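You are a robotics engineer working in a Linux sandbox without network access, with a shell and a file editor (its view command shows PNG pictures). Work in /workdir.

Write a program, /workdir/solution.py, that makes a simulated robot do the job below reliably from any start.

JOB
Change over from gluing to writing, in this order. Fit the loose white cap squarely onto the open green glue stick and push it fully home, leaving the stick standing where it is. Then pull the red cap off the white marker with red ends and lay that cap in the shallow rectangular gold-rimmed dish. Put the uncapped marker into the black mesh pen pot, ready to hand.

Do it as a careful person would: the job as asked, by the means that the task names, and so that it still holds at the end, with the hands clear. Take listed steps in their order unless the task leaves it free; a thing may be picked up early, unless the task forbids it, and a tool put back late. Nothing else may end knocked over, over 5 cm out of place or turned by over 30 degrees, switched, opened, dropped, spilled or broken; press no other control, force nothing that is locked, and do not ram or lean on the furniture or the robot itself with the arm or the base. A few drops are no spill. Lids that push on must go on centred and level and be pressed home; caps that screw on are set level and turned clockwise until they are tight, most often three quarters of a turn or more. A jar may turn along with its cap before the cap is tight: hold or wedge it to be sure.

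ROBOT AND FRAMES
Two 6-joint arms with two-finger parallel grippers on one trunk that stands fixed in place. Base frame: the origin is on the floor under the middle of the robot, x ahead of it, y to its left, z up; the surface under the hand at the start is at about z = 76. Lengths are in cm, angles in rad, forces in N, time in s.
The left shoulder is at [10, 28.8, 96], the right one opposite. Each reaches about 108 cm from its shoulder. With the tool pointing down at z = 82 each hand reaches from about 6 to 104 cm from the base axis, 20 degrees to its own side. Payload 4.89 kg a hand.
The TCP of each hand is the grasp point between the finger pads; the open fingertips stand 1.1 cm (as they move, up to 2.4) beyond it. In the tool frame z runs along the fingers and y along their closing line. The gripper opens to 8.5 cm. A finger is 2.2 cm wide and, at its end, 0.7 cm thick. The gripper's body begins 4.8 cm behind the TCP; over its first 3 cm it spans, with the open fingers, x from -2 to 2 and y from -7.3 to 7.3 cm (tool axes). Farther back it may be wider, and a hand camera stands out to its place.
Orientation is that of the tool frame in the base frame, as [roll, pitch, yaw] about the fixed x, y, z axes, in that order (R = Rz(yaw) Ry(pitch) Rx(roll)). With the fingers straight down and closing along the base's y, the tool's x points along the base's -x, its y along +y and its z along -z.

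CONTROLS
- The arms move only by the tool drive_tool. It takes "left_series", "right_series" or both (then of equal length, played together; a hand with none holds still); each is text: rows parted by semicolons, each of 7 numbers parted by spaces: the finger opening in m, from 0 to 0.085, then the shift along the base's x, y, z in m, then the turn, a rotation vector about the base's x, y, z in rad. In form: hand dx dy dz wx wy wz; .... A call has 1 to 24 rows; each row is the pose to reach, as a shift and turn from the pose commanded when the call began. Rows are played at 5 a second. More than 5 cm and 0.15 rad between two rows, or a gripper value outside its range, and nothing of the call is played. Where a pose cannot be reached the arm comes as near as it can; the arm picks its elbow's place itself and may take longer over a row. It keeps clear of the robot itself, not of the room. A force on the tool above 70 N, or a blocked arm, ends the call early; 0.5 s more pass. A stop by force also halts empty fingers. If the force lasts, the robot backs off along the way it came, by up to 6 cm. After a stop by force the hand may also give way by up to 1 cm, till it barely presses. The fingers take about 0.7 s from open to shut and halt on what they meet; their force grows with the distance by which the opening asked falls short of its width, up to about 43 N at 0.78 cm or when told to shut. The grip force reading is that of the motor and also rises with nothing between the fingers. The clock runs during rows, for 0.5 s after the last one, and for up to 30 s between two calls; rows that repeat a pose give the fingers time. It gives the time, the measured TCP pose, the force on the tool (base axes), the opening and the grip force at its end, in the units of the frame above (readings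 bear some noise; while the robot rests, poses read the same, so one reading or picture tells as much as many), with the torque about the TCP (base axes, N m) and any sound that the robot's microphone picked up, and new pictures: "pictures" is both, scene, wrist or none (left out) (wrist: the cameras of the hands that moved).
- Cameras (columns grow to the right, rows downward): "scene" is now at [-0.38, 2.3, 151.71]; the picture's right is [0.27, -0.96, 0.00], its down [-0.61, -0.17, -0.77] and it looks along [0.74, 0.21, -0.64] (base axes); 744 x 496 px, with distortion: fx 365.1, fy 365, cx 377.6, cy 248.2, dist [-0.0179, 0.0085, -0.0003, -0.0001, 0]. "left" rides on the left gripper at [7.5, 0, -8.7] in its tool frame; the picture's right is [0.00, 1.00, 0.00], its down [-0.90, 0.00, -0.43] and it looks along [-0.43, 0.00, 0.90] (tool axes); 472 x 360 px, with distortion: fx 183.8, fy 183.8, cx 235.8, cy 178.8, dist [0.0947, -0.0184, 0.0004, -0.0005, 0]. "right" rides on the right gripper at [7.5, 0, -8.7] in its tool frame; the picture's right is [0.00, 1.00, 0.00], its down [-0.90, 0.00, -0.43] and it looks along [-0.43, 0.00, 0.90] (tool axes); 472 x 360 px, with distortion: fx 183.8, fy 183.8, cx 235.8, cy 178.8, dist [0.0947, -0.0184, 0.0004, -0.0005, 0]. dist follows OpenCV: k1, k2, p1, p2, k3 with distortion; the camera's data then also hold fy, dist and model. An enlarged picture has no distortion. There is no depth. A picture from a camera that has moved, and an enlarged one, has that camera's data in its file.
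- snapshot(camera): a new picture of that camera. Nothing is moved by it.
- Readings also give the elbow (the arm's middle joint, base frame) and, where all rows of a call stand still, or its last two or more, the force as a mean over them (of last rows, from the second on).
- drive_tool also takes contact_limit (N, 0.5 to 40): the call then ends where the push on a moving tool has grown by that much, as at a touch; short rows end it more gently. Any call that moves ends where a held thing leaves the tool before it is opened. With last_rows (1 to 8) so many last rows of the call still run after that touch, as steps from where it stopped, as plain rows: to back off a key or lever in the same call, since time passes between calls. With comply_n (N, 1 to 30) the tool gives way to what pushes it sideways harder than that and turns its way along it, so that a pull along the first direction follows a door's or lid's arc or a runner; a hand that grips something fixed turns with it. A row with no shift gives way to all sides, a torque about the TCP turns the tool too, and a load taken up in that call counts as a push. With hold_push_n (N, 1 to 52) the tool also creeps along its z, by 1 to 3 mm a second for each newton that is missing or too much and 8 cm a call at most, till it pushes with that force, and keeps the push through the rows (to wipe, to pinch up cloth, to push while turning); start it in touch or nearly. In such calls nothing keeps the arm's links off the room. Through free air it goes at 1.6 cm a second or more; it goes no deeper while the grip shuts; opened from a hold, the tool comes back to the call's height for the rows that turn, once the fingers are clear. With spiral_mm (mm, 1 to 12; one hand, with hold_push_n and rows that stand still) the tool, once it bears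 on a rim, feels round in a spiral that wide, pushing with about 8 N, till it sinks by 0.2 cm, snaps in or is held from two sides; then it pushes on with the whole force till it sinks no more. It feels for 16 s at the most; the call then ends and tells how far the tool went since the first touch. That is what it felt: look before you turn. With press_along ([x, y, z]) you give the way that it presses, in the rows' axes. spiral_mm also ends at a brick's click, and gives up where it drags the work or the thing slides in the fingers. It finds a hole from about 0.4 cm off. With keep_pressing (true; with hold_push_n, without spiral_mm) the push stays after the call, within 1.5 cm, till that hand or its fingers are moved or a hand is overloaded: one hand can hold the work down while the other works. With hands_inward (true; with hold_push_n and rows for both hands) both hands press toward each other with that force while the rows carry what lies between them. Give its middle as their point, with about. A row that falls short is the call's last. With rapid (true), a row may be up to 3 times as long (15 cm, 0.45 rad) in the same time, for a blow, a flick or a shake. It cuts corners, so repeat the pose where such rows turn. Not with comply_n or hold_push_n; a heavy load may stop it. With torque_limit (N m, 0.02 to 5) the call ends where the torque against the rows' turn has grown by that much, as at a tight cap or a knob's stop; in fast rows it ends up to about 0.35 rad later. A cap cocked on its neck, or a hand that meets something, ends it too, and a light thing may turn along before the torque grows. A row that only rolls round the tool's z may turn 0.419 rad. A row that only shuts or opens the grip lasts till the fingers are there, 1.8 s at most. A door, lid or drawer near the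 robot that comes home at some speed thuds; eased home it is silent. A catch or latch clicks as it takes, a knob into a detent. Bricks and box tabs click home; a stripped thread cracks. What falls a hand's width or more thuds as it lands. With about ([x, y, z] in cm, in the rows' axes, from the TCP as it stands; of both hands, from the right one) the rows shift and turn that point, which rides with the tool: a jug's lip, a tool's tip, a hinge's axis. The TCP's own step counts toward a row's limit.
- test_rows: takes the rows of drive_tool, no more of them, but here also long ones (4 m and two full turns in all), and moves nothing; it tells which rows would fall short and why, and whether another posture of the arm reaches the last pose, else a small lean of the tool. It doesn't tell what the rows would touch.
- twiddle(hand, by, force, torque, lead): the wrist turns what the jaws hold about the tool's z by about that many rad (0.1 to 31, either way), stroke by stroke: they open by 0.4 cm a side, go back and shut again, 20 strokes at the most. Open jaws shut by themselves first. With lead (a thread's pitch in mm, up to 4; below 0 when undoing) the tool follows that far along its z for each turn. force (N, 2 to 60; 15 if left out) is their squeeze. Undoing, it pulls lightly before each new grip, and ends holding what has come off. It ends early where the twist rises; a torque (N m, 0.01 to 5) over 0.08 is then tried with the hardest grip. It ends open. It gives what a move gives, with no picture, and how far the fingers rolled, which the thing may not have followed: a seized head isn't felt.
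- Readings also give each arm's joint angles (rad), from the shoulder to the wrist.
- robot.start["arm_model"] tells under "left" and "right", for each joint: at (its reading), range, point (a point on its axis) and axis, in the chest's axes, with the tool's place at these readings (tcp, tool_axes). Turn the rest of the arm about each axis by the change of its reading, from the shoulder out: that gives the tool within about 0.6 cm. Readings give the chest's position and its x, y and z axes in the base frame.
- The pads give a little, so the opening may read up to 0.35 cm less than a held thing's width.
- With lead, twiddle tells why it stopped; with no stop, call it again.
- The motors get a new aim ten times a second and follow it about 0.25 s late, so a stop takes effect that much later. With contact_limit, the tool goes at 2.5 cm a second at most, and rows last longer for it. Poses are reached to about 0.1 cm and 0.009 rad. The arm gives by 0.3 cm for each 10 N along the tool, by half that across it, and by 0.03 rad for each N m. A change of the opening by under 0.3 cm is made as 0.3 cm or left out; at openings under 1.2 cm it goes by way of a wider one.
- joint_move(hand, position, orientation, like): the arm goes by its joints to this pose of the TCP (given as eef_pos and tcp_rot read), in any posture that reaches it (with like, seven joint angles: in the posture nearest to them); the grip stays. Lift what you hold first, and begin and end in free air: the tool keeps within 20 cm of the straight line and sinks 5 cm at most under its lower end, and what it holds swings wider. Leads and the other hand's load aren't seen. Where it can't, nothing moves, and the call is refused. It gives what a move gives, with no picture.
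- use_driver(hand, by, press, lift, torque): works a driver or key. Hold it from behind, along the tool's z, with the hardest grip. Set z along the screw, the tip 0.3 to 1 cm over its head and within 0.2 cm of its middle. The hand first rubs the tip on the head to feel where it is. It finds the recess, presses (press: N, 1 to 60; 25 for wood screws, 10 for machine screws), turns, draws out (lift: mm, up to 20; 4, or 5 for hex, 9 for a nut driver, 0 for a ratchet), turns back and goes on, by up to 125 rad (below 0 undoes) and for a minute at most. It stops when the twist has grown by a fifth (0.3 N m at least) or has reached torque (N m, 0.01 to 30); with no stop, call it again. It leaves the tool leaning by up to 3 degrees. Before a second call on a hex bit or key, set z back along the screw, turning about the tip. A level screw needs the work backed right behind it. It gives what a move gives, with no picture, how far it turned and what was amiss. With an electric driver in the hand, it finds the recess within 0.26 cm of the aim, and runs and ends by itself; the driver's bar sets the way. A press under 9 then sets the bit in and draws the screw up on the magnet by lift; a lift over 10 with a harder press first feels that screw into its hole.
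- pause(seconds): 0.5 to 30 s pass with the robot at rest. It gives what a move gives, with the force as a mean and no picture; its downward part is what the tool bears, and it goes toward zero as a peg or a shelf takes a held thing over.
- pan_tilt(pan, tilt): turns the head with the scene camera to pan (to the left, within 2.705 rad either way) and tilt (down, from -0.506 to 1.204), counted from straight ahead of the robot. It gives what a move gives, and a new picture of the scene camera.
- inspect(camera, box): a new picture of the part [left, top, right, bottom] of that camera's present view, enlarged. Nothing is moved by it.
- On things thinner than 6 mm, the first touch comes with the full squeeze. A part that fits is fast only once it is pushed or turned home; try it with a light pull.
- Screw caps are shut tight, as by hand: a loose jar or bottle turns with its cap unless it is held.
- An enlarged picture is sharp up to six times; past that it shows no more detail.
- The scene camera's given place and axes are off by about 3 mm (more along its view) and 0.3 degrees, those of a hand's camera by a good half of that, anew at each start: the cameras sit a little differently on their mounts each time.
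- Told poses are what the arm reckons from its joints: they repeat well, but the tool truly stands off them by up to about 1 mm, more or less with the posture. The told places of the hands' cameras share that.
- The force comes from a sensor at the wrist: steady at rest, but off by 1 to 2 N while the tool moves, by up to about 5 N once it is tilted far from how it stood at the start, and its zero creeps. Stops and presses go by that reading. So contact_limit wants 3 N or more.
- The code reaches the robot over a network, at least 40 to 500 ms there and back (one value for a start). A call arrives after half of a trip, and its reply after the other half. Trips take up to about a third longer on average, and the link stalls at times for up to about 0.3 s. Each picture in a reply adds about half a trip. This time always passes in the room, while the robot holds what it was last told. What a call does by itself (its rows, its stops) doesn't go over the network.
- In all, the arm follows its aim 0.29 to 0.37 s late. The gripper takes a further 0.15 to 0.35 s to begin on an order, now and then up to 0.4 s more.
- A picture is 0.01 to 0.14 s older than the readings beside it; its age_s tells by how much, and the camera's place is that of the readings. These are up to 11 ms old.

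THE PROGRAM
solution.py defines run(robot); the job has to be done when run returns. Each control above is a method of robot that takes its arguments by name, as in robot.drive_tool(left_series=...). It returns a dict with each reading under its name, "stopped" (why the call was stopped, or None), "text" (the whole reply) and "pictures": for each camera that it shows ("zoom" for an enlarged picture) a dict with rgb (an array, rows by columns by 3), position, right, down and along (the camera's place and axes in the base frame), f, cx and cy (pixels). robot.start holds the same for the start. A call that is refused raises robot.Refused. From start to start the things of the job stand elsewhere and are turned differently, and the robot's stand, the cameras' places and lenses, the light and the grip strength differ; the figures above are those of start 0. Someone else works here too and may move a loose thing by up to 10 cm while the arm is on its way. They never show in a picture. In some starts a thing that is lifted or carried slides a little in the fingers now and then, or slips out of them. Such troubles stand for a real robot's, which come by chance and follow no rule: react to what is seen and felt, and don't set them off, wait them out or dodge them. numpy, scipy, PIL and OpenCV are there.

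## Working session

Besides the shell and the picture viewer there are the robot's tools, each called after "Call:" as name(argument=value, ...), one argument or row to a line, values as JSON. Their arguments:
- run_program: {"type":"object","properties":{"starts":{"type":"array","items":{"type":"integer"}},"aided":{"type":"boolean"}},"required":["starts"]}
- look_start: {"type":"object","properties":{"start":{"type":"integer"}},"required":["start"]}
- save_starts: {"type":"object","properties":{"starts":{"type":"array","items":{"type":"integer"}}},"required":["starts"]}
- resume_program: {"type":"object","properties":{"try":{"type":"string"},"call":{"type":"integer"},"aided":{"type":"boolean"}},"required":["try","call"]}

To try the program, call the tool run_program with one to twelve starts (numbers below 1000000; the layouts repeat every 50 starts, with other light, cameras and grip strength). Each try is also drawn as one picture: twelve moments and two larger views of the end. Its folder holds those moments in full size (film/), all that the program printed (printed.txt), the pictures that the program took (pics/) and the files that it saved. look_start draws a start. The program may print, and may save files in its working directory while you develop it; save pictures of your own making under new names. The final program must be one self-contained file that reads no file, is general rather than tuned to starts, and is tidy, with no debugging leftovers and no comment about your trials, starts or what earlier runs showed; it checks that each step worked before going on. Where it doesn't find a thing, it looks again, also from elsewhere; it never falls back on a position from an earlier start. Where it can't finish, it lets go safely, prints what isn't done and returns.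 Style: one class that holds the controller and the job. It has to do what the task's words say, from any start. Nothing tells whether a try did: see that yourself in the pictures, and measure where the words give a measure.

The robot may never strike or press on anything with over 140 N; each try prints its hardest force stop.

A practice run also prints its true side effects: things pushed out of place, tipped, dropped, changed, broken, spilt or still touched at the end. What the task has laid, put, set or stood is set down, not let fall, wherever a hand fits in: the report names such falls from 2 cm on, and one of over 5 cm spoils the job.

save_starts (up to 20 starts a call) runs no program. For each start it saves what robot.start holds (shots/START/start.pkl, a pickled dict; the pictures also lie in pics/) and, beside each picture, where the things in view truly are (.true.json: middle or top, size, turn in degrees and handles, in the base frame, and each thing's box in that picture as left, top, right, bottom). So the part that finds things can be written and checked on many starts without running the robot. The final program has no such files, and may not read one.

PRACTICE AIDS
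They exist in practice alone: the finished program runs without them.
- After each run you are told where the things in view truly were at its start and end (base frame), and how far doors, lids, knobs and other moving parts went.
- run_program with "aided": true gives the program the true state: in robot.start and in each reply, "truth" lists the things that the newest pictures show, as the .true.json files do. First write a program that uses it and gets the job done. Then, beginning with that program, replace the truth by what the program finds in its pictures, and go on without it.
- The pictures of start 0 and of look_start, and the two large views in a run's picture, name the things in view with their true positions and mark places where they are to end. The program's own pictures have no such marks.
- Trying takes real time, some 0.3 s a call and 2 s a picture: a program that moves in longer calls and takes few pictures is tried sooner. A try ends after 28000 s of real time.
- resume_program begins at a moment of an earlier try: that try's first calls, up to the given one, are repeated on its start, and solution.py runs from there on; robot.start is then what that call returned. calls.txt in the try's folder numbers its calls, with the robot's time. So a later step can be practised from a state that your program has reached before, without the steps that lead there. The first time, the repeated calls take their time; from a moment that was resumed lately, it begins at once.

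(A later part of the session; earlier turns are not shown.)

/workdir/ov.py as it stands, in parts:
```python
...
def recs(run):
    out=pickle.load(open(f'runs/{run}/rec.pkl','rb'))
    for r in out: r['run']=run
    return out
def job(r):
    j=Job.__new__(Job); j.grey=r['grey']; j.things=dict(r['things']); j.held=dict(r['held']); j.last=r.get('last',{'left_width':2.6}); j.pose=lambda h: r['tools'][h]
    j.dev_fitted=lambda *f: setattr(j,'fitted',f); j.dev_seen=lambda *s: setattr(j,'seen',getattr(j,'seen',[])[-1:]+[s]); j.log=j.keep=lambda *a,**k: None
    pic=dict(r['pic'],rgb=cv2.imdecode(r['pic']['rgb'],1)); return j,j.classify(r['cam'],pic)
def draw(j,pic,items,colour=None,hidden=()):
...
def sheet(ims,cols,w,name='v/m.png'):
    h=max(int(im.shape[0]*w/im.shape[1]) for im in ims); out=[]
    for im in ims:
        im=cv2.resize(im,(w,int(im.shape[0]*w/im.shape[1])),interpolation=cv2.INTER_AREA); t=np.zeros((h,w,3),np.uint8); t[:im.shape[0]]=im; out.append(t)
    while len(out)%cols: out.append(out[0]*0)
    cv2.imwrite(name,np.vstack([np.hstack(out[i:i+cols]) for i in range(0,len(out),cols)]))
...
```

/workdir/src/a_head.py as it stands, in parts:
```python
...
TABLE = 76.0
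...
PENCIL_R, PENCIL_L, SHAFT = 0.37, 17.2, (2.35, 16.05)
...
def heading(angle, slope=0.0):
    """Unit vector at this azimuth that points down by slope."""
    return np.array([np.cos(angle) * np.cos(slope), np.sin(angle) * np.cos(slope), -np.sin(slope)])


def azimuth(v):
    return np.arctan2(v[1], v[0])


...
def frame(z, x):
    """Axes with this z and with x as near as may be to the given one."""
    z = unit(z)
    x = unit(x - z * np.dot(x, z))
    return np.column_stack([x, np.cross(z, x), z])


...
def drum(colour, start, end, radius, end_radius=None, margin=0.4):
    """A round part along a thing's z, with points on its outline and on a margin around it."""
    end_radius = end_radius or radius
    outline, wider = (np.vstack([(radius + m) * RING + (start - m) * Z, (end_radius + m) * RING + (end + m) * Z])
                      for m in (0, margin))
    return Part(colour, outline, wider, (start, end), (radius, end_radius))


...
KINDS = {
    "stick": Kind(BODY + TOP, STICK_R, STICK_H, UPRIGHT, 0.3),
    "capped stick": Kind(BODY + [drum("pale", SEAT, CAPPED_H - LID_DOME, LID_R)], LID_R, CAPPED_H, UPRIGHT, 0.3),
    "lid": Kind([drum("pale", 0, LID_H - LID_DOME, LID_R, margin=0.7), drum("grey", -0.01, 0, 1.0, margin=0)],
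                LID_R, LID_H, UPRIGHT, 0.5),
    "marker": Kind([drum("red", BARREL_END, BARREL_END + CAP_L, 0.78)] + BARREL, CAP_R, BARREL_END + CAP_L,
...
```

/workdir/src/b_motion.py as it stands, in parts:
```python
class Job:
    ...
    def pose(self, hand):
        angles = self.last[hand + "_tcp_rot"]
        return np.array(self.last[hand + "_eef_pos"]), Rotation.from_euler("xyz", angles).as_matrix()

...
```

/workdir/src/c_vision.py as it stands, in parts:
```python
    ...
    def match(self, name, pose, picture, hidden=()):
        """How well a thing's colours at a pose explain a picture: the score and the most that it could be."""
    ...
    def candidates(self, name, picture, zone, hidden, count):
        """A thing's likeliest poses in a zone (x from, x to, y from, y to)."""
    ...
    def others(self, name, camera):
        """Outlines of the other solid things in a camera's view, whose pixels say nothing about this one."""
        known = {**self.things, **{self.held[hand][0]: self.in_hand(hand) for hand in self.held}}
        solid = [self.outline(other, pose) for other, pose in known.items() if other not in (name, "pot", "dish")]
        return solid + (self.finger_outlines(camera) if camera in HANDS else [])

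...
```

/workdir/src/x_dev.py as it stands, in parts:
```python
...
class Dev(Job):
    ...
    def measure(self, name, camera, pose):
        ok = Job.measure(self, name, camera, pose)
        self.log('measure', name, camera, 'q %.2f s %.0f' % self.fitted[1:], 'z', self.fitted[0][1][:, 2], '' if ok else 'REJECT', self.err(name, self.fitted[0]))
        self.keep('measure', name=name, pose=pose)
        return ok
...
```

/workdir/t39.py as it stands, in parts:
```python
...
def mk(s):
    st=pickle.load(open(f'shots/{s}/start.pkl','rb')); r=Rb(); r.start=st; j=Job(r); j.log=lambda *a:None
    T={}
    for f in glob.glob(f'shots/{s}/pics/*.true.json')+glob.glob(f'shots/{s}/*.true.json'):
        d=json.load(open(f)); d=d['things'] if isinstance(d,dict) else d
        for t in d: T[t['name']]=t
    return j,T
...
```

```bash
cd /workdir && cat src/x_dev.py mk.sh final.sh rs.sh sm.sh lg.sh ov.py t38.py t39.py src/t_ex.py src/z_resume.py; ls runs | tail -30
```

```text
# ---- dev ----
import pickle, time
NAMES = {'stick': 'glue stick', 'capped stick': 'glue stick', 'lid': 'glue stick cap', 'marker': 'red marker', 'bare marker': 'red marker',
         'cap': 'red marker cap', 'pot': 'pen pot', 'pencil': 'pencil', 'capped pencil': 'pencil', 'dish': 'gold-rimmed dish'}
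MID = {'stick': 4.15, 'capped stick': 4.15, 'lid': 1.35, 'marker': 6.1, 'bare marker': 6.1, 'cap': 1.85, 'pot': 4.9, 'pencil': 8.6, 'capped pencil': 8.6, 'dish': -0.9}
np.set_printoptions(precision=2, suppress=True, linewidth=170)
PASSIVE = False
STATE = None
LOG = open('log.txt', 'w')
class Dev(Job):
    records = []; n = 0; T = {}; quality = 0
    def log(self, *a): print('%3d %4.0f' % (self.n, self.last['time_s']), *a, file=LOG, flush=True)
    def call(self, name, **k):
        self.states[self.n] = self.dump()
        r = Job.call(self, name, **k); self.n += 1
        if r.get('truth'): self.T = {t['name']: t for t in r['truth']}
        h = [l for l in r['text'].split('\n') if 'heard' in l]
        if r.get('stopped') or h: self.log('   ', (r.get('stopped') or '')[:90], *h)
        return r
    states = {}
    def dump(self):
        slim = lambda p: dict(p, rgb=p['rgb'].shape)
        d = {a: b for a, b in self.__dict__.items() if a not in ('robot', 'last', 'pic', 'T')}
        d['head'] = slim(d['head']); d['mounts'] = {h: slim(m) for h, m in d['mounts'].items()}
        if 'lane_now' in d: d['lane_now'] = tuple(d['lane_now'])
        return pickle.dumps(d)
    def err(self, name, pose):
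        t = self.T.get(NAMES[name])
        if t is None: return 'notruth'
        return '%s tilt %s' % (pose[0] + MID[name] * pose[1][:, 2] - t['centre'], t['tilt'])
    def look(self, camera, points=None):
        p = Job.look(self, camera, points); self.pic = p; self.cam = camera
        return p
    def keep(self, tag, **k):
        p = {a: b for a, b in self.pic.items() if a not in ('colours', 'tones')}
        p['rgb'] = cv2.imencode('.png', p['rgb'])[1]
        self.records.append(dict(tag=tag, n=self.n, pic=p, cam=self.cam, grey=self.grey, T=dict(self.T), things=dict(self.things), held=dict(self.held),
                                 last={k: v for k, v in self.last.items() if 'width' in k}, tools={h: self.pose(h) for h in HANDS}, **k))
    def keep_pair(self, pictures, lane):
        for p in pictures: self.pic = p; self.keep('pair', lane=tuple(lane), red=np.int8(100 * p['colours']['red']))
    def fit(self, *a, **k):
        r = Job.fit(self, *a, **k); self.fitted = r; return r
    def measure(self, name, camera, pose):
        ok = Job.measure(self, name, camera, pose)
        self.log('measure', name, camera, 'q %.2f s %.0f' % self.fitted[1:], 'z', self.fitted[0][1][:, 2], '' if ok else 'REJECT', self.err(name, self.fitted[0]))
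        self.keep('measure', name=name, pose=pose)
        return ok
    def take(self, hand, name, pose):
        try: Job.take(self, hand, name, pose)
        finally: self.log('take', hand, name, 'w', self.last[hand + '_width'], 'F', self.last[hand + '_grasp_force'], self.err(name, self.in_hand(hand)) if hand in self.held else '')
    def check_marker(self, hand):
        name, before = self.held[hand][0], self.in_hand(hand)
        d = Job.check_marker(self, hand); p, R = self.held[hand][1]
        self.log('hold', hand, name, 'moved %.2f q %.2f' % (d, min(s[1] for s in self.seen)), '(%.2f %.2f)' % tuple(s[0] for s in self.seen), p, 'ang %.1f' % np.degrees(np.arctan2(R[0, 2], R[2, 2])), 'err', self.err(name, self.in_hand(hand)))
        self.keep('hold', hand=hand, name=name, before=before, items=[(name, self.in_hand(hand))], hidden=())
        return d
    def check_lid(self, hand, picture):
        before = self.in_hand(hand)
        try: Job.check_lid(self, hand, picture)
        finally:
            self.log('hold', hand, 'lid', 'moved %.2f q %.2f s %.0f' % (np.linalg.norm(self.fitted[0][0] - before[0]), *self.fitted[1:]), 'err', self.err('lid', self.fitted[0]))
            self.keep('hold', hand=hand, name='lid', before=before, items=[('lid', self.fitted[0])])
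    def dev_aim(self, hand, lid, stick, a, b):
        self.keep('aim', items=[('lid', lid), ('stick', stick)]); self.log('aim %.2f %.2f' % (a, b), 'lid', self.err('lid', lid), 'stick', self.err('stick', stick), 'off', stick[0] - lid[0])
    def dev_gap(self, holder, tag):
        a = OTHER[holder]; cap, mk = compose(self.in_hand(a), (BARREL_END * Z, np.eye(3))), self.in_hand(holder)
        pic = self.look(a, np.vstack([self.outline('cap', cap), self.outline('cap', (cap[0] - 3 * cap[1][:, 2], cap[1]))]))
        self.keep('gap', items=[('cap', cap), ('bare marker', mk)], holder=holder, told=self.gap(holder))
        t = self.T; d = np.array(t['red marker cap']['centre']) - t['red marker']['centre'] if 'red marker cap' in t and 'red marker' in t else np.zeros(3)
        self.log('gap', tag, 'told %.2f' % self.gap(holder), 'true %.2f' % (np.linalg.norm(d) - 5.3), 'w', self.last[a + '_width'], self.last[holder + '_width'])
    def dev_state(self, lane, tag, picture=False):
        h = lane.hand; p, R = self.pose(h); nib = p + R @ lane.nib
        if picture:
            self.look(h, np.vstack([at_height(lane.entry, 78) + 2 * X + 4 * RING, nib + 2 * RING])); self.keep('state', what=tag, lane=tuple(lane), items=[('bare marker', self.in_hand(h))])
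        d = self.T.get('gold-rimmed dish'); c = self.T.get('red marker cap'); m = self.T.get('red marker')
        f = lambda v: '(%.1f %.1f %.2f)' % (v[0] - d['centre'][0] + 5.6, (v[1] - d['centre'][1]) * INWARD[h] + 7.9, v[2])
        self.log(tag, 'nib', f(nib), 'cap', c and '%s %s %s' % (f(c['centre']), c['tilt'], c['yaw']), 'mk', m and m['tilt'], self.err('bare marker', self.in_hand(h)) if picture else '')
    def travel(self, hand, *a, **k):
        self.slope = []; Job.travel(self, hand, *a, **k)
    def play(self, paths, *a, **k):
        for h, path in paths.items():
            if self.held.get(h, [0])[0] == 'bare marker' and len(path) > 15 and not getattr(self, 'laid', 0):
                s = [-np.degrees(np.arcsin((R @ self.held[h][1][1])[2, 2])) for p, R in path]
                if max(s) > 20 and max(s) < 50: self.log('slope', min(s), max(s))
        return Job.play(self, paths, *a, **k)
    def lay_cap(self, hand):
        Job.lay_cap(self, hand); self.laid = 1
    def dev_thread(self, hand):
        cap, pen = self.in_hand(OTHER[hand]), self.in_hand(hand)
        name = self.held[hand][0]; self.look(hand, self.nib(name, pen) + 5 * RING); self.keep('thread', items=[('cap', cap), (name, pen)])
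        self.log('thread', 'cap', self.err('cap', cap), 'pencil', self.err(name, pen), self.last[hand + '_wrist_force'], self.last[OTHER[hand] + '_wrist_force'])
    def dev_fitted(self, *f): self.fitted = f
    def dev_seen(self, *s): self.seen = getattr(self, 'seen', [])[-1:] + [s]
    def dev_cap(self, best):
        self.keep('cap', items=[('cap', best[0])]); self.log('cap q %.2f s %.0f' % best[1:], best[0][1][:, 2], self.err('cap', best[0]))
def run(robot):
    if STATE:
        import base64
        j = Dev.__new__(Dev); j.__dict__.update(pickle.loads(base64.b64decode(STATE))); j.robot = robot; j.last = robot.start
        for p in [j.head, *j.mounts.values()]: p['rgb'] = np.zeros(p['rgb'], np.uint8)
        if hasattr(j, 'lane_now'): j.lane_now = Lane(*j.lane_now)
    else: j = Dev(robot)
    try: j.run()
    except Exception as e:
        import traceback; j.log(traceback.format_exc()); print("EXC", e)
    finally:
        pickle.dump(j.records, open('rec.pkl', 'wb')); j.states[j.n] = j.dump(); pickle.dump(j.states, open('states.pkl', 'wb')); j.log('cpu %.0f' % time.process_time())
#!/bin/bash
cd /workdir/src; cat a_head.py b_motion.py c_vision.py d_grip.py e_glue.py f_marker.py "$@" x_dev.py > ../solution.py; python3 -m py_compile ../solution.py
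#!/bin/bash
# the program without its development hooks
cd /workdir/src; cat a_head.py b_motion.py c_vision.py d_grip.py e_glue.py f_marker.py g_run.py | grep -vE '^\s*self\.(log|keep|keep_pair|dev_\w+)\(' > ../solution.py
printf '\n\ndef run(robot):\n    Job(robot).run()\n' >> ../solution.py; python3 -m py_compile ../solution.py; grep -nE "log\(|keep\(|dev_|self\.T\b|self\.err" ../solution.py | grep -v np.log
#!/bin/bash
# rs.sh SRCFILE RUN CALL : build solution.py that resumes with the job's state of that moment
cd /workdir; ./mk.sh $1; python3 - "$2" "$3" <<'P'
import sys,pickle,base64
st=pickle.load(open('runs/%s/states.pkl'%sys.argv[1],'rb'))[int(sys.argv[2])]
s=open('solution.py').read().replace('STATE = None','STATE = %r'%base64.b64encode(st).decode()); open('solution.py','w').write(s)
P
#!/bin/bash
# compact summary of dev runs
for r in runs/$1*; do echo -n "== ${r#runs/}: "; python3 - $r <<'P'
import sys,re
out=[]; rej=0
for l in open(sys.argv[1]+'/log.txt'):
    l=l.rstrip(); n=l[:3].strip(); t=re.sub(r' +',' ',l[9:])
    if t.startswith('hold ') and ' moved ' in t:
        m=float(t.split('moved ')[1].split()[0]); q=float(t.split(' q ')[1].split()[0]); e=re.search(r'err \[(.*?)\]',t); e=max(abs(float(x)) for x in e.group(1).split()) if e else 0
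        if m>0.3 or e>0.35 or q<0.4: out.append('%s hold %s m%.2f q%.1f e%.1f'%(n,t.split()[2],m,q,e))
    elif t.startswith('measure'):
        e=re.search(r'\] ?(REJECT )?\[(.*?)\]',t); e=max(abs(float(x)) for x in e.group(2).split()) if e else 0
        if 'REJECT' in t: rej+=1
        if ('REJECT' in t and rej<5) or ('REJECT' not in t and e>(2.5 if 'scene' in t else 0.5)): out.append('%s %s%s e%.1f'%(n,t[8:].split(' z ')[0],' REJ' if 'REJ' in t else '',e))
    elif t.startswith(('TROUBLE','glide','slope','top','touch','inset','pot floor')): out.append('%s %s'%(n,t.split(' [')[0][:60]))
    elif t.startswith(('stripped','pushed nib')): out.append(t[:4]+t.split('cap')[1].split(' mk')[0].rsplit(' ',1)[0])
    elif t.startswith('lane'): out.append('lane %.0f/%.1f'%tuple(map(float,t.split()[1:3])))
    elif t.startswith('gap'): out.append('gap '+t.split()[5])
    elif t.startswith('hold ('): out.append(t.split('),')[1].strip(' )').replace("'",'').replace(',',''))
    elif t.startswith('cap q'): out.append(t[4:10])
    elif t.startswith('in pot'): out.append(t)
    elif 'stopped' in t and 'as much as was asked' not in t and 'left the tool' not in t: out.append('%s %s'%(n,t.strip()[:100]))
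    elif 'Error' in l or 'File' in l: out.append(l)
print('; '.join(out)[:900])
P
done
#!/bin/bash
# lg.sh pattern run...
p=$1; shift; for d in "$@"; do for r in runs/${d}*; do echo "== $r"; grep -E "$p" $r/log.txt | cut -c1-200; done; done
import sys,pickle,cv2,numpy as np
def load():
    g={}; exec(''.join(open('src/'+f).read() for f in ('a_head.py','b_motion.py','c_vision.py','d_grip.py','e_glue.py','f_marker.py')),g); return g
G=load(); globals().update({k:v for k,v in G.items() if not k.startswith('__')})
NAMES = {'stick': 'glue stick', 'capped stick': 'glue stick', 'lid': 'glue stick cap', 'marker': 'red marker', 'bare marker': 'red marker','cap': 'red marker cap', 'pot': 'pen pot', 'pencil': 'pencil', 'capped pencil': 'pencil', 'dish': 'gold-rimmed dish'}
MID = {'stick': 4.15, 'capped stick': 4.15, 'lid': 1.35, 'marker': 6.1, 'bare marker': 6.1, 'cap': 1.85, 'pot': 4.9, 'pencil': 8.6, 'capped pencil': 8.6, 'dish': -0.9}
np.set_printoptions(precision=2,suppress=True,linewidth=170)
def recs(run):
    out=pickle.load(open(f'runs/{run}/rec.pkl','rb'))
    for r in out: r['run']=run
    return out
def job(r):
    j=Job.__new__(Job); j.grey=r['grey']; j.things=dict(r['things']); j.held=dict(r['held']); j.last=r.get('last',{'left_width':2.6}); j.pose=lambda h: r['tools'][h]
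    j.dev_fitted=lambda *f: setattr(j,'fitted',f); j.dev_seen=lambda *s: setattr(j,'seen',getattr(j,'seen',[])[-1:]+[s]); j.log=j.keep=lambda *a,**k: None
    pic=dict(r['pic'],rgb=cv2.imdecode(r['pic']['rgb'],1)); return j,j.classify(r['cam'],pic)
def draw(j,pic,items,colour=None,hidden=()):
    im=(255*(pic['rgb'][...,::-1]/255.)**0.7).astype(np.uint8).copy()
    for name,pose in items:
        if name in('dish','pot'):
            h=cv2.convexHull(np.round(16*project(pic,j.outline(name,pose))).astype(np.int32)); cv2.polylines(im,[h],True,(0,255,0),1,cv2.LINE_AA,4)
        else:
            for u in project(pic,j.edges(name,pose,pic,hidden)[0]@pose[1].T+pose[0]): cv2.circle(im,tuple(int(v) for v in np.round(16*u)),14,(0,0,255) if 'mark' not in name and name!='cap' else (0,255,0),-1,cv2.LINE_AA,4)
    if colour:
        c=np.clip(pic['colours'][colour]*127+128,0,255).astype(np.uint8); im=np.hstack([im,np.dstack([c]*3)])
    return im
def err(r,name,pose):
    t=r['T'].get(NAMES[name]); return None if t is None else pose[0]+MID[name]*pose[1][:,2]-t['centre']
def sheet(ims,cols,w,name='v/m.png'):
    h=max(int(im.shape[0]*w/im.shape[1]) for im in ims); out=[]
    for im in ims:
        im=cv2.resize(im,(w,int(im.shape[0]*w/im.shape[1])),interpolation=cv2.INTER_AREA); t=np.zeros((h,w,3),np.uint8); t[:im.shape[0]]=im; out.append(t)
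    while len(out)%cols: out.append(out[0]*0)
    cv2.imwrite(name,np.vstack([np.hstack(out[i:i+cols]) for i in range(0,len(out),cols)]))
def label(im,s): cv2.putText(im,s,(5,22),0,0.7,(0,255,255),2); return im
if __name__=='__main__':
    ims=[]; mask=sys.argv[1][-1]=='m'
    for a in sys.argv[3:]:
        run,ns=a.split(':')
        for r in recs(run):
            if str(r['n']) in ns.split(','):
                j,pic=job(r)
                if r['tag']=='measure':
                    n=r['name']; j.look=lambda *a: pic; j.measure(n,r['cam'],r['pose']); pose,q,sh=j.fitted
                    ims.append(label(draw(j,pic,[(n,pose)],KINDS[n].parts[0].colour if mask else None,j.others(n,r['cam'])),'%s %d %s %.2f %.2f'%(run[:3]+run[9:],r['n'],n,q,sh))); print(run,r['n'],n,err(r,n,pose))
                else: ims.append(label(draw(j,pic,r.get('items',[])),'%s %d'%(run,r['n'])))
    sheet(ims,int(sys.argv[1].strip('m')),int(sys.argv[2]))
# rank of the true pot / dish among scene candidates, over the saved head snapshots of dev runs
import glob,json,sys,time,os
from ov import *
from multiprocessing import Pool
def loadpic(f):
    d=json.load(open(f[:-3]+'json')); d={k:(np.array(v) if isinstance(v,list) else v) for k,v in d.items()}; d['rgb']=cv2.imread(f)[...,::-1].copy(); return d
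def one(run):
    R=recs(run); j,_=job(R[0]); T={}
    for r in R[::-1]: T.update(r['T'])
    fs=sorted(glob.glob(f'runs/{run}/pics/*_scene.png'))[1:]; out=[]
    for f in (fs[1],fs[-1]) if int(fs[-1][-13:-10])>60 else fs[1:2]:
        pic=j.classify('scene',loadpic(f)); s=f[-13:-10]
        for name,zone in(('pot',(34,108,-66,66)),('dish',(100,142,-25,25))):
            if name=='dish' and f!=fs[1]: continue
            t0=time.time(); c=j.candidates(name,pic,zone,[],12); t=T[NAMES[name]]['centre']
            k=[i for i,(p,_) in enumerate(c) if np.hypot(*(p-t)[:2])<4]
            s+=' %s %s (%.1fs)'%(name,'-' if not k else '%d q%.2f e%.1f'%(k[0],np.divide(*j.match(name,c[k[0]],pic)),np.hypot(*(c[k[0]][0]-t)[:2])),time.time()-t0)
        out.append(s)
    return run[9:]+': '+' | '.join(out)
if __name__=='__main__':
    runs=[os.path.basename(d) for p in sys.argv[1:] for d in sorted(glob.glob('runs/'+p+'*'))]
    for s in Pool(2).imap(one,runs): print(s)
import glob,json,sys,time
from ov import *
class Rb: pass
def mk(s):
    st=pickle.load(open(f'shots/{s}/start.pkl','rb')); r=Rb(); r.start=st; j=Job(r); j.log=lambda *a:None
    T={}
    for f in glob.glob(f'shots/{s}/pics/*.true.json')+glob.glob(f'shots/{s}/*.true.json'):
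        d=json.load(open(f)); d=d['things'] if isinstance(d,dict) else d
        for t in d: T[t['name']]=t
    return j,T
if __name__=='__main__':
  for s in sorted(map(int,__import__('os').listdir('shots'))):
    j,T=mk(s); d=T.get('gold-rimmed dish')
    if d is None: print(s,'no dish'); continue
    yaw=np.radians((d['yaw']+45)%90-45)
    j.things={'dish':(np.array([*d['centre'][:2],DISH_RIM]),turn(yaw*Z))}
    out=[]
    for hand in HANDS:
        centre, axes = j.things["dish"]
        entry = centre + axes[:, :2] @ (np.sign([-axes[0, 0], -INWARD[hand] * axes[1, 1]]) * (DISH_HALF - [0, 2.2]))
        b=j.outward(hand,entry); best=[]
        for dip,slope in((0.35,0.2),(0.45,0.2),(0.0,0.14)):
            m=inverse(j.tail_grip(0.6,dip)); way=m[1][:,2]
            z=heading(b,slope+np.arcsin(way[0])); R=turn(-0.15*INWARD[hand]*z)@frame(z,Z)
            lane=Lane(hand,j.nib(m),entry,heading(b),R,slope)
            best.append(j.reach(lane,6,78.9 if dip else 81)[1])
        out.append(np.array(best))
    print(s,d['centre'],d['yaw'],*out)

    def run(self):
        self.survey("stick", "marker", "pot", "lid", "dish")
        pts = np.array([108, -19, 76.4]) + np.outer([-10, 10], X)
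        self.look('scene', pts); self.keep('p')
        self.look_from_above('right', np.array([108, -19, 76.]))
        self.look('right'); self.keep('p')
        self.look('right', pts); self.keep('p')
        self.log(self.T.get('pencil'))
        R = frame(heading(0, 0.75), Z)
        self.travel('right', np.array([100, -19, 86.]), R)
        self.look('right', pts); self.keep('p')
        self.look('right', np.array([101, -19, 76.4]) + 2 * RING); self.keep('p')
        self.look('right', np.array([115, -19, 76.4]) + 2 * RING); self.keep('p')

ARM = {'point': [[6.0, -42.0, 0.0], [-0.84, -30.01, 0.0], [-0.84, -30.01, 0.0], [11.02, -38.33, 42.05], [44.96, -18.95, 45.1], [38.67, -7.93, 45.1], [47.37, -2.98, 35.11]], 'axis': [[0.0, 0.0, 1.0], [-0.4957, 0.8685, 0.0], [0.0, 0.0, 0.0], [-0.4957, 0.8685, 0.0], [0.4957, -0.8685, 0.0], [-0.8685, -0.4957, -0.0008], [0.0015, -0.0011, -1.0]], 'range': [[-2.9671, 2.9671], [-1.6581, 1.9548], [0.0, 0.0], [0.0349, 2.8623], [-1.1519, 4.7648], [-2.9671, 2.9671], [-3.0543, 3.0543]], 'tcp': [47.39, -2.99, 20.9], 'tool_axes': [[-1.0, 0.0022, -0.0015], [0.0022, 1.0, -0.0011], [0.0015, -0.0011, -1.0]]}
def run(robot):
    robot.start.setdefault('arm_model', {'right': ARM})
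    robot.start.setdefault('chest position', [0, 0, 96])
    Job(robot).run()
039_start9
040_start14
041_start15
041_start16
041_start17
041_start18
041_start19
041_start20
041_start21
041_start22
041_start23
041_start24
041_start25
041_start27
042_start24
042_start28
042_start29
042_start30
042_start31
042_start32
042_start33
042_start34
042_start35
042_start36
042_start37
042_start38
043_start11
044_start11
045_start11
045_start26
```

```bash
cd /workdir && head -60 runs/045_start26/log.txt | cut -c1-170; echo; grep -n "" runs/045_start11/log.txt | sed -n 15,40p | cut -c1-170; ls runs/045_start26 runs/045_start26/pics | head -40
```

```text
  5    9 measure stick scene q 0.91 s 95 z [0. 0. 1.]  [0.15 0.17 0.05] tilt 0
  7    9 measure marker scene q 0.76 s 125 z [0.05 1.   0.  ]  [ 0.23  0.15 -0.05] tilt 89
  9    9 measure pot scene q 0.60 s 83 z [0. 0. 1.]  [-0.03  0.36  0.  ] tilt 0
 11    9 measure lid scene q 0.63 s 34 z [ 0.36 -0.93  0.  ]  notruth
 13   19 measure lid left q 0.98 s 43 z [0. 0. 1.]  [-0.04  0.07  0.05] tilt 0
 15   24 measure lid left q 0.99 s 41 z [0. 0. 1.]  [-0.01 -0.01  0.05] tilt 0
 18   35 take left lid w 2.64 F 23.0 [ 0.02  0.02 -0.05] tilt 0
 21   40 hold left lid moved 0.09 q 0.81 s 11 err [ 0.05 -0.04 -0.07] tilt 1
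 21   40 aim 0.78 0.00 lid [ 0.05 -0.04 -0.07] tilt 1 stick [-0.05 -0.    0.05] tilt 0 off [ -0.2   -0.15 -12.58]
 23   42 hold left lid moved 0.09 q 0.84 s 14 err [ 0.04  0.04 -0.05] tilt 0
 23   42 aim 0.80 0.00 lid [ 0.04  0.04 -0.05] tilt 0 stick [-0.02  0.03  0.05] tilt 0 off [  0.03   0.   -12.7 ]
 25   48     stopped in row 15 (left hand): the force on the tool changed by as much as was asked; the 
 25   48 touch 0.13 [-0.6, 0.9, 1.3]
 26   50      heard: snap
 26   50 pushed -0.39 [-1.7, -0.4, 22.7] [66.1, 9.7, 84.0] [66.1, 9.7, 80.1]
 29   55 measure capped stick left q 0.93 s 79 z [0. 0. 1.]  [0.01 0.03 0.05] tilt 0
 32   61 measure capped stick scene q 0.93 s 60 z [0. 0. 1.]  [0.21 0.17 0.05] tilt 0
 33   61 measure pot scene q 0.59 s 83 z [0. 0. 1.]  [-0.01  0.35  0.  ] tilt 0
 35   61 measure dish scene q 0.81 s 137 z [0. 0. 1.]  [-0.07 -0.01  0.  ] tilt 0
 36   61 measure marker scene q 0.77 s 125 z [0.05 1.   0.  ]  [ 0.22  0.16 -0.05] tilt 89
 38   68 measure capped stick left q 0.89 s 73 z [0. 0. 1.]  [ 0.04 -0.05  0.05] tilt 0
 41   77 measure pot right q 0.73 s 83 z [0. 0. 1.]  [ 0.04 -0.03  0.  ] tilt 0
 45   90 measure dish left q 0.83 s 154 z [0. 0. 1.]  [0.06 0.18 0.  ] tilt 0
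 45   90 hold (-inf, 'right', 1.8, 0.55)
 45   90 hold (np.float64(3.181986217719376), 'left', 0.6, 0.35)
 47   90 measure pencil scene q -0.77 s -6 z [ 0.27 -0.96  0.  ] REJECT notruth
 48   90 measure pencil scene q -0.74 s -10 z [ 0.98 -0.22  0.  ] REJECT notruth
 49   90 measure pencil scene q -0.82 s -5 z [ 0.05 -1.    0.  ] REJECT notruth
 50   90 measure pencil scene q -0.78 s -28 z [ 0.8 -0.6  0. ] REJECT notruth
 54  102 measure pencil left q 0.00 s 0 z [-0.87  0.5   0.  ] REJECT notruth
 55  102 measure pencil left q -0.77 s -12 z [0.51 0.86 0.  ] REJECT notruth
 56  102 measure pencil left q 0.00 s 0 z [-0.06 -1.    0.  ] REJECT notruth
 59  106 measure pencil left q 0.42 s -11 z [ 0.48 -0.88  0.  ] REJECT notruth
 60  106 measure pencil left q 0.50 s -9 z [ 0.52 -0.86  0.  ] REJECT notruth
 61  106 measure pencil left q -0.08 s -5 z [-0.05  1.    0.  ] REJECT notruth
 62  106 measure pencil left q 0.09 s 0 z [0.12 0.99 0.  ] REJECT notruth
 66  119 measure pencil right q 0.00 s 0 z [-0.34 -0.94  0.  ] REJECT notruth
 67  119 measure pencil right q 0.14 s 0 z [0.04 1.   0.  ] REJECT notruth
 68  119 measure pencil right q 0.00 s 0 z [ 0.46 -0.89  0.  ] REJECT notruth
 69  119 measure pencil right q 0.08 s 83 z [-1.    0.03  0.  ] REJECT notruth
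 72  124 measure pencil right q 0.13 s 0 z [ 0.14 -0.99  0.  ] REJECT notruth
 73  124 measure pencil right q 0.00 s 0 z [-1.  0.  0.] REJECT notruth
 74  124 measure pencil right q 0.01 s 0 z [ 0.07 -1.    0.  ] REJECT notruth
 75  124 measure pencil right q 0.00 s 0 z [ 0.71 -0.71  0.  ] REJECT notruth
 78  128 measure pencil right q 0.00 s 0 z [ 0.97 -0.26  0.  ] REJECT notruth
 79  128 measure pencil right q 0.00 s 0 z [ 0.97 -0.26  0.  ] REJECT notruth
 80  128 measure pencil right q 0.00 s 0 z [-0.87 -0.5   0.  ] REJECT notruth
 81  128 measure pencil right q 0.00 s 0 z [ 0.97 -0.26  0.  ] REJECT notruth
 81  128 TROUBLE the pencil is not to be seen
 87  140 measure capped stick scene q 0.92 s 60 z [0. 0. 1.]  [0.21 0.17 0.05] tilt 0
 88  140 measure pot scene q 0.60 s 83 z [0. 0. 1.]  [-0.08  0.39  0.  ] tilt 0
 89  140 measure dish scene q 0.82 s 141 z [0. 0. 1.]  [-0.01 -0.1   0.  ] tilt 0
 90  140 measure marker scene q 0.77 s 125 z [0.05 1.   0.  ]  [ 0.23  0.15 -0.05] tilt 89
 92  146 measure capped stick left q 0.89 s 72 z [0. 0. 1.]  [ 0.04 -0.02  0.05] tilt 0
 95  156 measure pot right q 0.72 s 83 z [0. 0. 1.]  [-0.01  0.01  0.  ] tilt 0
 99  168 measure dish left q 0.82 s 154 z [0. 0. 1.]  [0.09 0.12 0.  ] tilt 0
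 99  168 hold (-inf, 'right', 1.8, 0.55)
 99  168 hold (np.float64(3.176810436469376), 'left', 0.6, 0.35)
101  168 measure pencil scene q -0.69 s -9 z [ 0.26 -0.97  0.  ] REJECT notruth
102  168 measure pencil scene q -0.75 s -8 z [ 0.95 -0.31  0.  ] REJECT notruth

15: 29   60 measure capped stick scene q 0.85 s 104 z [0. 0. 1.]  [-0.06 -0.45  0.05] tilt 0
16: 30   60 measure pot scene q 0.44 s 82 z [0. 0. 1.]  [-0.11 -0.23  0.  ] tilt 0
17: 32   60 measure dish scene q 0.83 s 123 z [0. 0. 1.]  [-0.35 -0.29  0.  ] tilt 0
18: 33   60 measure marker scene q 0.82 s 137 z [0.04 1.   0.  ]  [-0.   -0.34 -0.05] tilt 89
19: 35   68 measure capped stick left q 0.88 s 76 z [0. 0. 1.]  [ 0.   -0.05  0.05] tilt 0
20: 38   79 measure pot right q 0.61 s 85 z [0. 0. 1.]  [-0.03 -0.05  0.  ] tilt 0
21: 39   84 TROUBLE the left hand cannot look at that place
22: 43   88 measure capped stick scene q 0.85 s 104 z [0. 0. 1.]  [-0.06 -0.45  0.05] tilt 0
23: 44   88 measure pot scene q 0.45 s 82 z [0. 0. 1.]  [-0.15 -0.24  0.  ] tilt 0
24: 45   88 measure dish scene q 0.83 s 124 z [0. 0. 1.]  [-0.33 -0.29  0.  ] tilt 0
25: 46   88 measure marker scene q 0.81 s 137 z [0.04 1.   0.  ]  [-0.01 -0.35 -0.05] tilt 89
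26: 48   96 measure capped stick left q 0.88 s 78 z [0. 0. 1.]  [-0.01 -0.06  0.05] tilt 0
27: 51  106 measure pot right q 0.62 s 85 z [0. 0. 1.]  [-0.06 -0.04  0.  ] tilt 0
28: 52  112 TROUBLE the left hand cannot look at that place
29: 56  115 measure capped stick scene q 0.85 s 104 z [0. 0. 1.]  [-0.06 -0.45  0.05] tilt 0
30: 57  115 measure pot scene q 0.44 s 82 z [0. 0. 1.]  [-0.13 -0.22  0.  ] tilt 0
31: 58  115 measure dish scene q 0.83 s 124 z [0. 0. 1.]  [-0.31 -0.29  0.  ] tilt 0
32: 59  115 measure marker scene q 0.82 s 137 z [0.04 1.   0.  ]  [-0.01 -0.34 -0.05] tilt 89
33: 61  123 measure capped stick left q 0.88 s 76 z [0. 0. 1.]  [-0.   -0.07  0.05] tilt 0
34: 64  134 measure pot right q 0.61 s 85 z [0. 0. 1.]  [-0.04 -0.03  0.  ] tilt 0
35: 65  139 TROUBLE the left hand cannot look at that place
36: 69  143 measure capped stick scene q 0.85 s 104 z [0. 0. 1.]  [-0.05 -0.45  0.05] tilt 0
37: 70  143 measure pot scene q 0.44 s 82 z [0. 0. 1.]  [-0.13 -0.22  0.  ] tilt 0
38: 71  143 measure dish scene q 0.83 s 124 z [0. 0. 1.]  [-0.31 -0.29  0.  ] tilt 0
39: 72  143 measure marker scene q 0.82 s 137 z [0.04 1.   0.  ]  [-0.01 -0.34 -0.05] tilt 89
40: 74  150 measure capped stick left q 0.87 s 75 z [0. 0. 1.]  [-0.   -0.05  0.05] tilt 0
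runs/045_start26:
calls.txt
film
film.png
log.txt
pics
printed.txt
rec.pkl
solution.py
states.pkl

runs/045_start26/pics:
000_left.json
000_left.png
000_right.json
000_right.png
000_scene.json
000_scene.png
004_scene.json
004_scene.png
005_scene.json
005_scene.png
006_zoom.json
006_zoom.png
007_scene.json
007_scene.png
008_zoom.json
008_zoom.png
009_scene.json
009_scene.png
010_zoom.json
010_zoom.png
011_scene.json
011_scene.png
012_zoom.json
012_zoom.png
015_zoom.json
015_zoom.png
017_zoom.json
017_zoom.png
```

```bash
cd /workdir && python3 - <<'P'
from t39 import *
for s in range(40):
    j,T=mk(s)
    p=T.get('pencil'); d=T.get('gold-rimmed dish')
    print(s, p and (p['centre'],p['yaw'],p['tilt']), d and (d['centre'],d['yaw']))
P
ls runs/045_start26/pics | sed -n 30,70p | tr '\n' ' '
```

```text
0 None ([115.8, 0.7, 77.1], -90.0)
1 None ([125.8, 0.7, 77.1], -90.0)
2 None ([120.8, 5.7, 77.1], -90.0)
3 None ([115.8, 0.7, 77.1], -90.0)
4 None ([120.8, 5.7, 77.1], -90.0)
5 None ([118.9, 4.0, 77.1], 91.0)
6 None ([125.8, -4.3, 77.1], -90.0)
7 None ([120.8, 5.7, 77.1], -90.0)
8 None ([125.5, -5.4, 77.1], -90.0)
9 None ([120.8, 5.7, 77.1], -90.0)
10 None ([125.8, 0.7, 77.1], -90.0)
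11 None ([130.4, -4.9, 77.1], -88.0)
12 None ([125.8, -4.3, 77.1], -90.0)
13 None ([125.8, -4.3, 77.1], -90.0)
14 None ([125.8, 5.7, 77.1], -90.0)
15 None ([120.8, 0.7, 77.1], -90.0)
16 None ([120.8, 0.7, 77.1], -90.0)
17 None ([125.8, 0.7, 77.1], -90.0)
18 None ([120.8, 0.7, 77.1], -90.0)
19 None ([125.8, 0.7, 77.1], -90.0)
20 None ([125.8, -4.3, 77.1], -90.0)
21 None ([125.8, 5.7, 77.1], -90.0)
22 None ([125.8, 0.7, 77.1], -90.0)
23 None ([120.8, -4.3, 77.1], -90.0)
24 None ([115.8, 0.7, 77.1], -90.0)
25 None ([120.8, -4.3, 77.1], -90.0)
26 None ([130.2, 1.9, 77.1], 91.0)
27 None ([120.8, 0.7, 77.1], -90.0)
28 None ([125.8, -4.3, 77.1], -90.0)
29 None ([120.8, 0.7, 77.1], -90.0)
30 None ([125.8, 0.7, 77.1], -90.0)
31 None ([120.8, 5.7, 77.1], -90.0)
32 None ([120.8, 5.7, 77.1], -90.0)
33 None ([125.8, -4.3, 77.1], -90.0)
34 None ([125.8, 0.7, 77.1], -90.0)
35 None ([115.8, 0.7, 77.1], -90.0)
36 None ([120.8, 0.7, 77.1], -90.0)
37 None ([125.8, -4.3, 77.1], -90.0)
38 None ([120.8, -4.3, 77.1], -90.0)
39 None ([125.8, 0.7, 77.1], -90.0)
026_zoom.png 028_zoom.json 028_zoom.png 036_zoom.json 036_zoom.png 039_scene.json 039_scene.png 040_zoom.json 040_zoom.png 041_zoom.json 041_zoom.png 042_scene.json 042_scene.png 043_zoom.json 043_zoom.png 044_zoom.json 044_zoom.png 047_zoom.json 047_zoom.png 051_zoom.json 051_zoom.png 057_zoom.json 057_zoom.png 058_scene.json 058_scene.png 059_zoom.json 059_zoom.png 060_zoom.json 060_zoom.png 061_zoom.json 061_zoom.png 062_zoom.json 062_zoom.png 066_left.json 066_left.png 067_zoom.json 067_zoom.png 068_zoom.json 068_zoom.png 069_zoom.json 069_zoom.png 
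```

View /workdir/runs/045_start26/pics/005_scene.png

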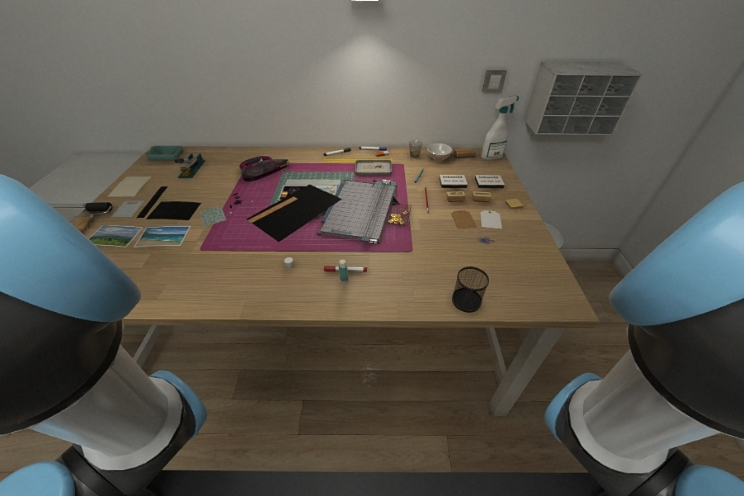

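```bash
cd /workdir && cat > t46.py <<'P'
from ov import *
R=[r for r in recs('045_start26') if r['n']==69]
r=R[0]; j,pic=job(r); j.look=lambda *a: pic; j.measure('pencil',r['cam'],r['pose']); pose,q,s=j.fitted
print(pose[0],pose[1][:,2],q,s)
ims=[draw(j,pic,[],'red'),draw(j,pic,[('pencil',pose)],'pale')]
for r in recs('044_start11'):
    if r['tag']=='p':
        j,pic=job(r); ims.append(draw(j,pic,[],'red'))
sheet(ims[:6],2,800)
P
python3 t46.py
```

```text
[116.36 -19.22  76.37] [-1.    0.03  0.  ] 0.07836058 82.82735206535979
```

View /workdir/v/m.png

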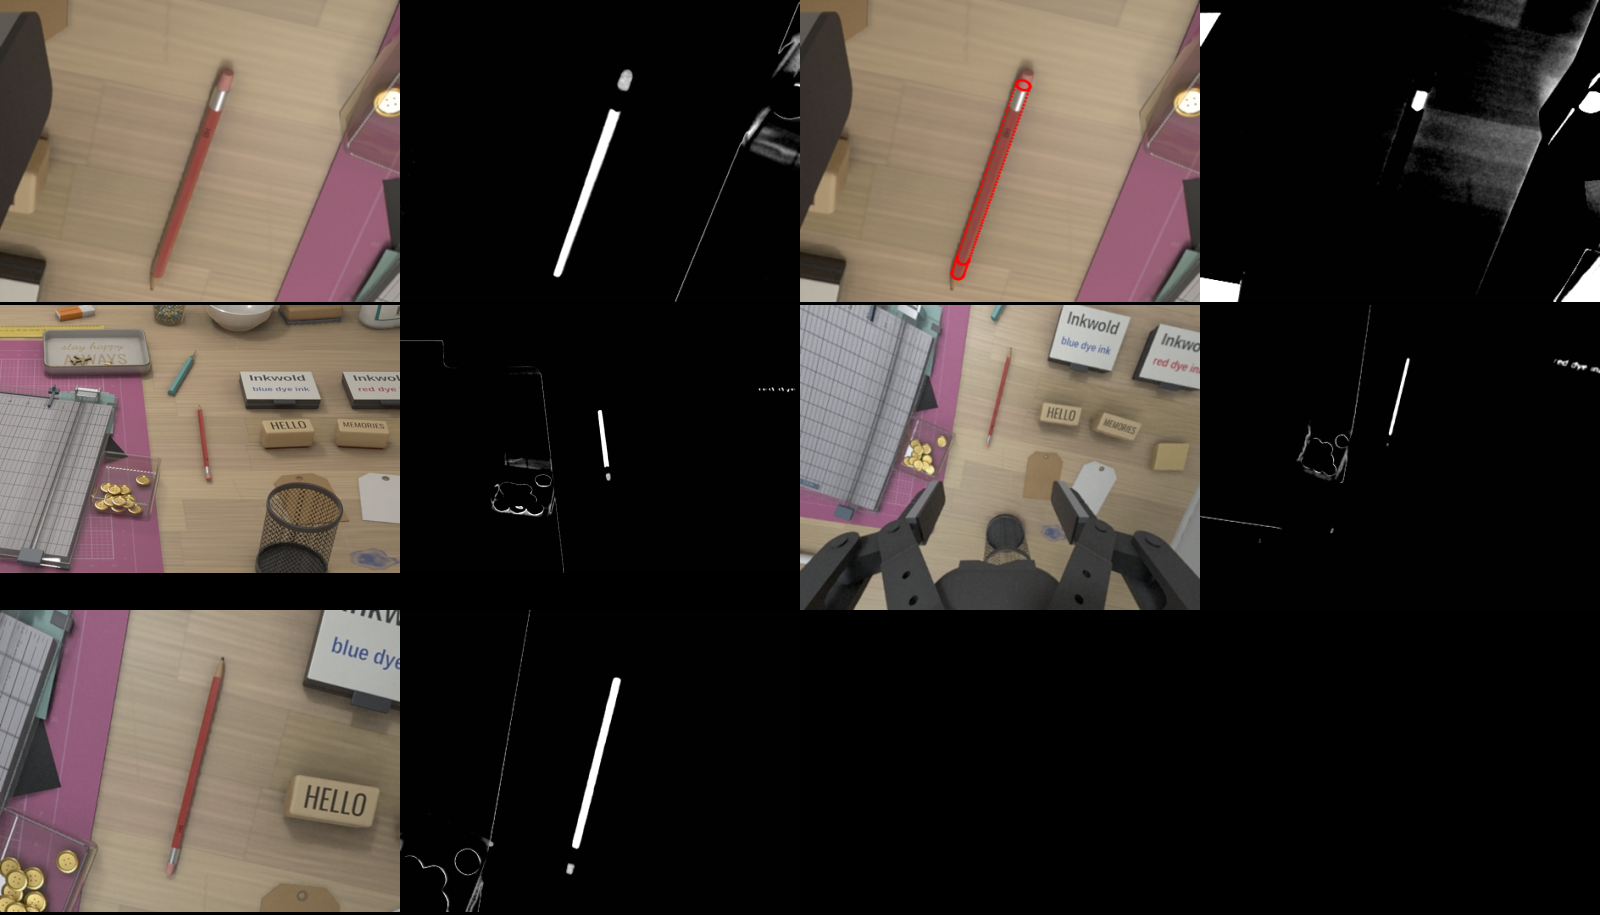

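```bash
cd /workdir && cat > t47.py <<'P'
from ov import *
import time
R=[r for r in recs('045_start26') if r['n']==69]+[r for r in recs('044_start11') if r['tag']=='p']
true=(np.array([99.3,-18.7,76.37]),frame(heading(-0.03),Z))
ims=[]
for rad in (0.37,0.3):
  K=KINDS['pencil']; KINDS['pencil']=K._replace(parts=[drum("red", *SHAFT, rad), drum("pale", 1.0, SHAFT[0], rad, margin=0)], postures=[(TABLE + 0.37, frame(heading(a), Z)) for a in np.arange(0, 2*np.pi - 0.01, np.pi / 36)])
  for r in R:
    j,pic=job(r); j.look=lambda *a: pic
    t0=time.time(); c=j.candidates('pencil',pic,(85,125,-45,45),j.others('pencil',r['cam']),4); t1=time.time()
    print(r['n'],r['cam'],'%.1fs'%(t1-t0),[(np.round(p+8.6*A[:,2],1)[:2],round(np.degrees(azimuth(A[:,2]))),round(float(np.divide(*j.match('pencil',(p,A),pic))),2)) for p,A in c])
    if c:
        j.measure('pencil',r['cam'],c[0]); pose,q,s=j.fitted; print('    ',pose[0],round(np.degrees(azimuth(pose[1][:,2])),1),'%.2f %.0f'%(q,s))
        ims.append(draw(j,pic,[('pencil',pose)]))
sheet(ims[:8],4,400)
P
python3 t47.py
```

```text
69 right 0.4s [(array([116. , -19.5]), 175, -0.16), (array([104. , -18.7]), 175, -0.37), (array([ 98.8, -18.5]), -5, -0.59), (array([ 95.7, -10.9]), 25, -0.61)]
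     [119.63 -19.33  76.37] 178.1 0.09 39
14 scene 0.5s [(array([107.6, -19.4]), 0, -0.04), (array([112.8, -19.4]), 180, -0.22), (array([104.8, -19.4]), 180, -0.45), (array([93.1, -5.2]), -100, -0.67)]
     [ 99.   -18.94  76.37] -1.9 0.43 118
17 right 0.5s [(array([107.6, -18.6]), 0, -0.1), (array([104.8, -18.7]), 175, -0.29), (array([94.1, -8.5]), -120, -0.77), (array([92.4, -3.6]), -110, -0.75)]
     [ 99.45 -18.51  76.37] -1.9 0.30 103
18 right 0.6s [(array([106.4, -18.7]), 175, -0.07), (array([101.2, -18.6]), 0, -0.21), (array([109.2, -18.6]), 0, -0.38), (array([ 96.4, -11.3]), -5, -0.9)]
     [ 99.43 -18.55  76.37] -2.0 0.59 107
69 right 0.4s [(array([116. , -19.5]), 175, -0.07), (array([104. , -18.7]), 175, -0.36), (array([ 95.7, -10.9]), 25, -0.6), (array([ 98.8, -18.5]), -5, -0.63)]
     [120.24 -19.34  76.37] 178.0 0.28 56
14 scene 0.5s [(array([108.4, -19.4]), 0, -0.05), (array([113.6, -19.4]), 180, -0.24), (array([105.6, -19.4]), 180, -0.48), (array([93.1, -5.2]), -100, -0.68)]
     [ 99.05 -18.93  76.37] -1.9 0.73 118
17 right 1.0s [(array([107.2, -18.7]), 175, -0.09), (array([103.2, -18.6]), 180, -0.33), (array([94.1, -8.5]), -120, -0.75), (array([92.4, -3.6]), -105, -0.75)]
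     [ 99.46 -18.45  76.37] -2.3 0.57 107
18 right 0.4s [(array([106.4, -18.7]), 175, -0.11), (array([ 99.6, -18.6]), 0, -0.22), (array([109.2, -18.6]), 0, -0.53), (array([ 96.4, -11.2]), -20, -0.91)]
     [117.79 -19.16  76.37] 178.0 0.74 110
```

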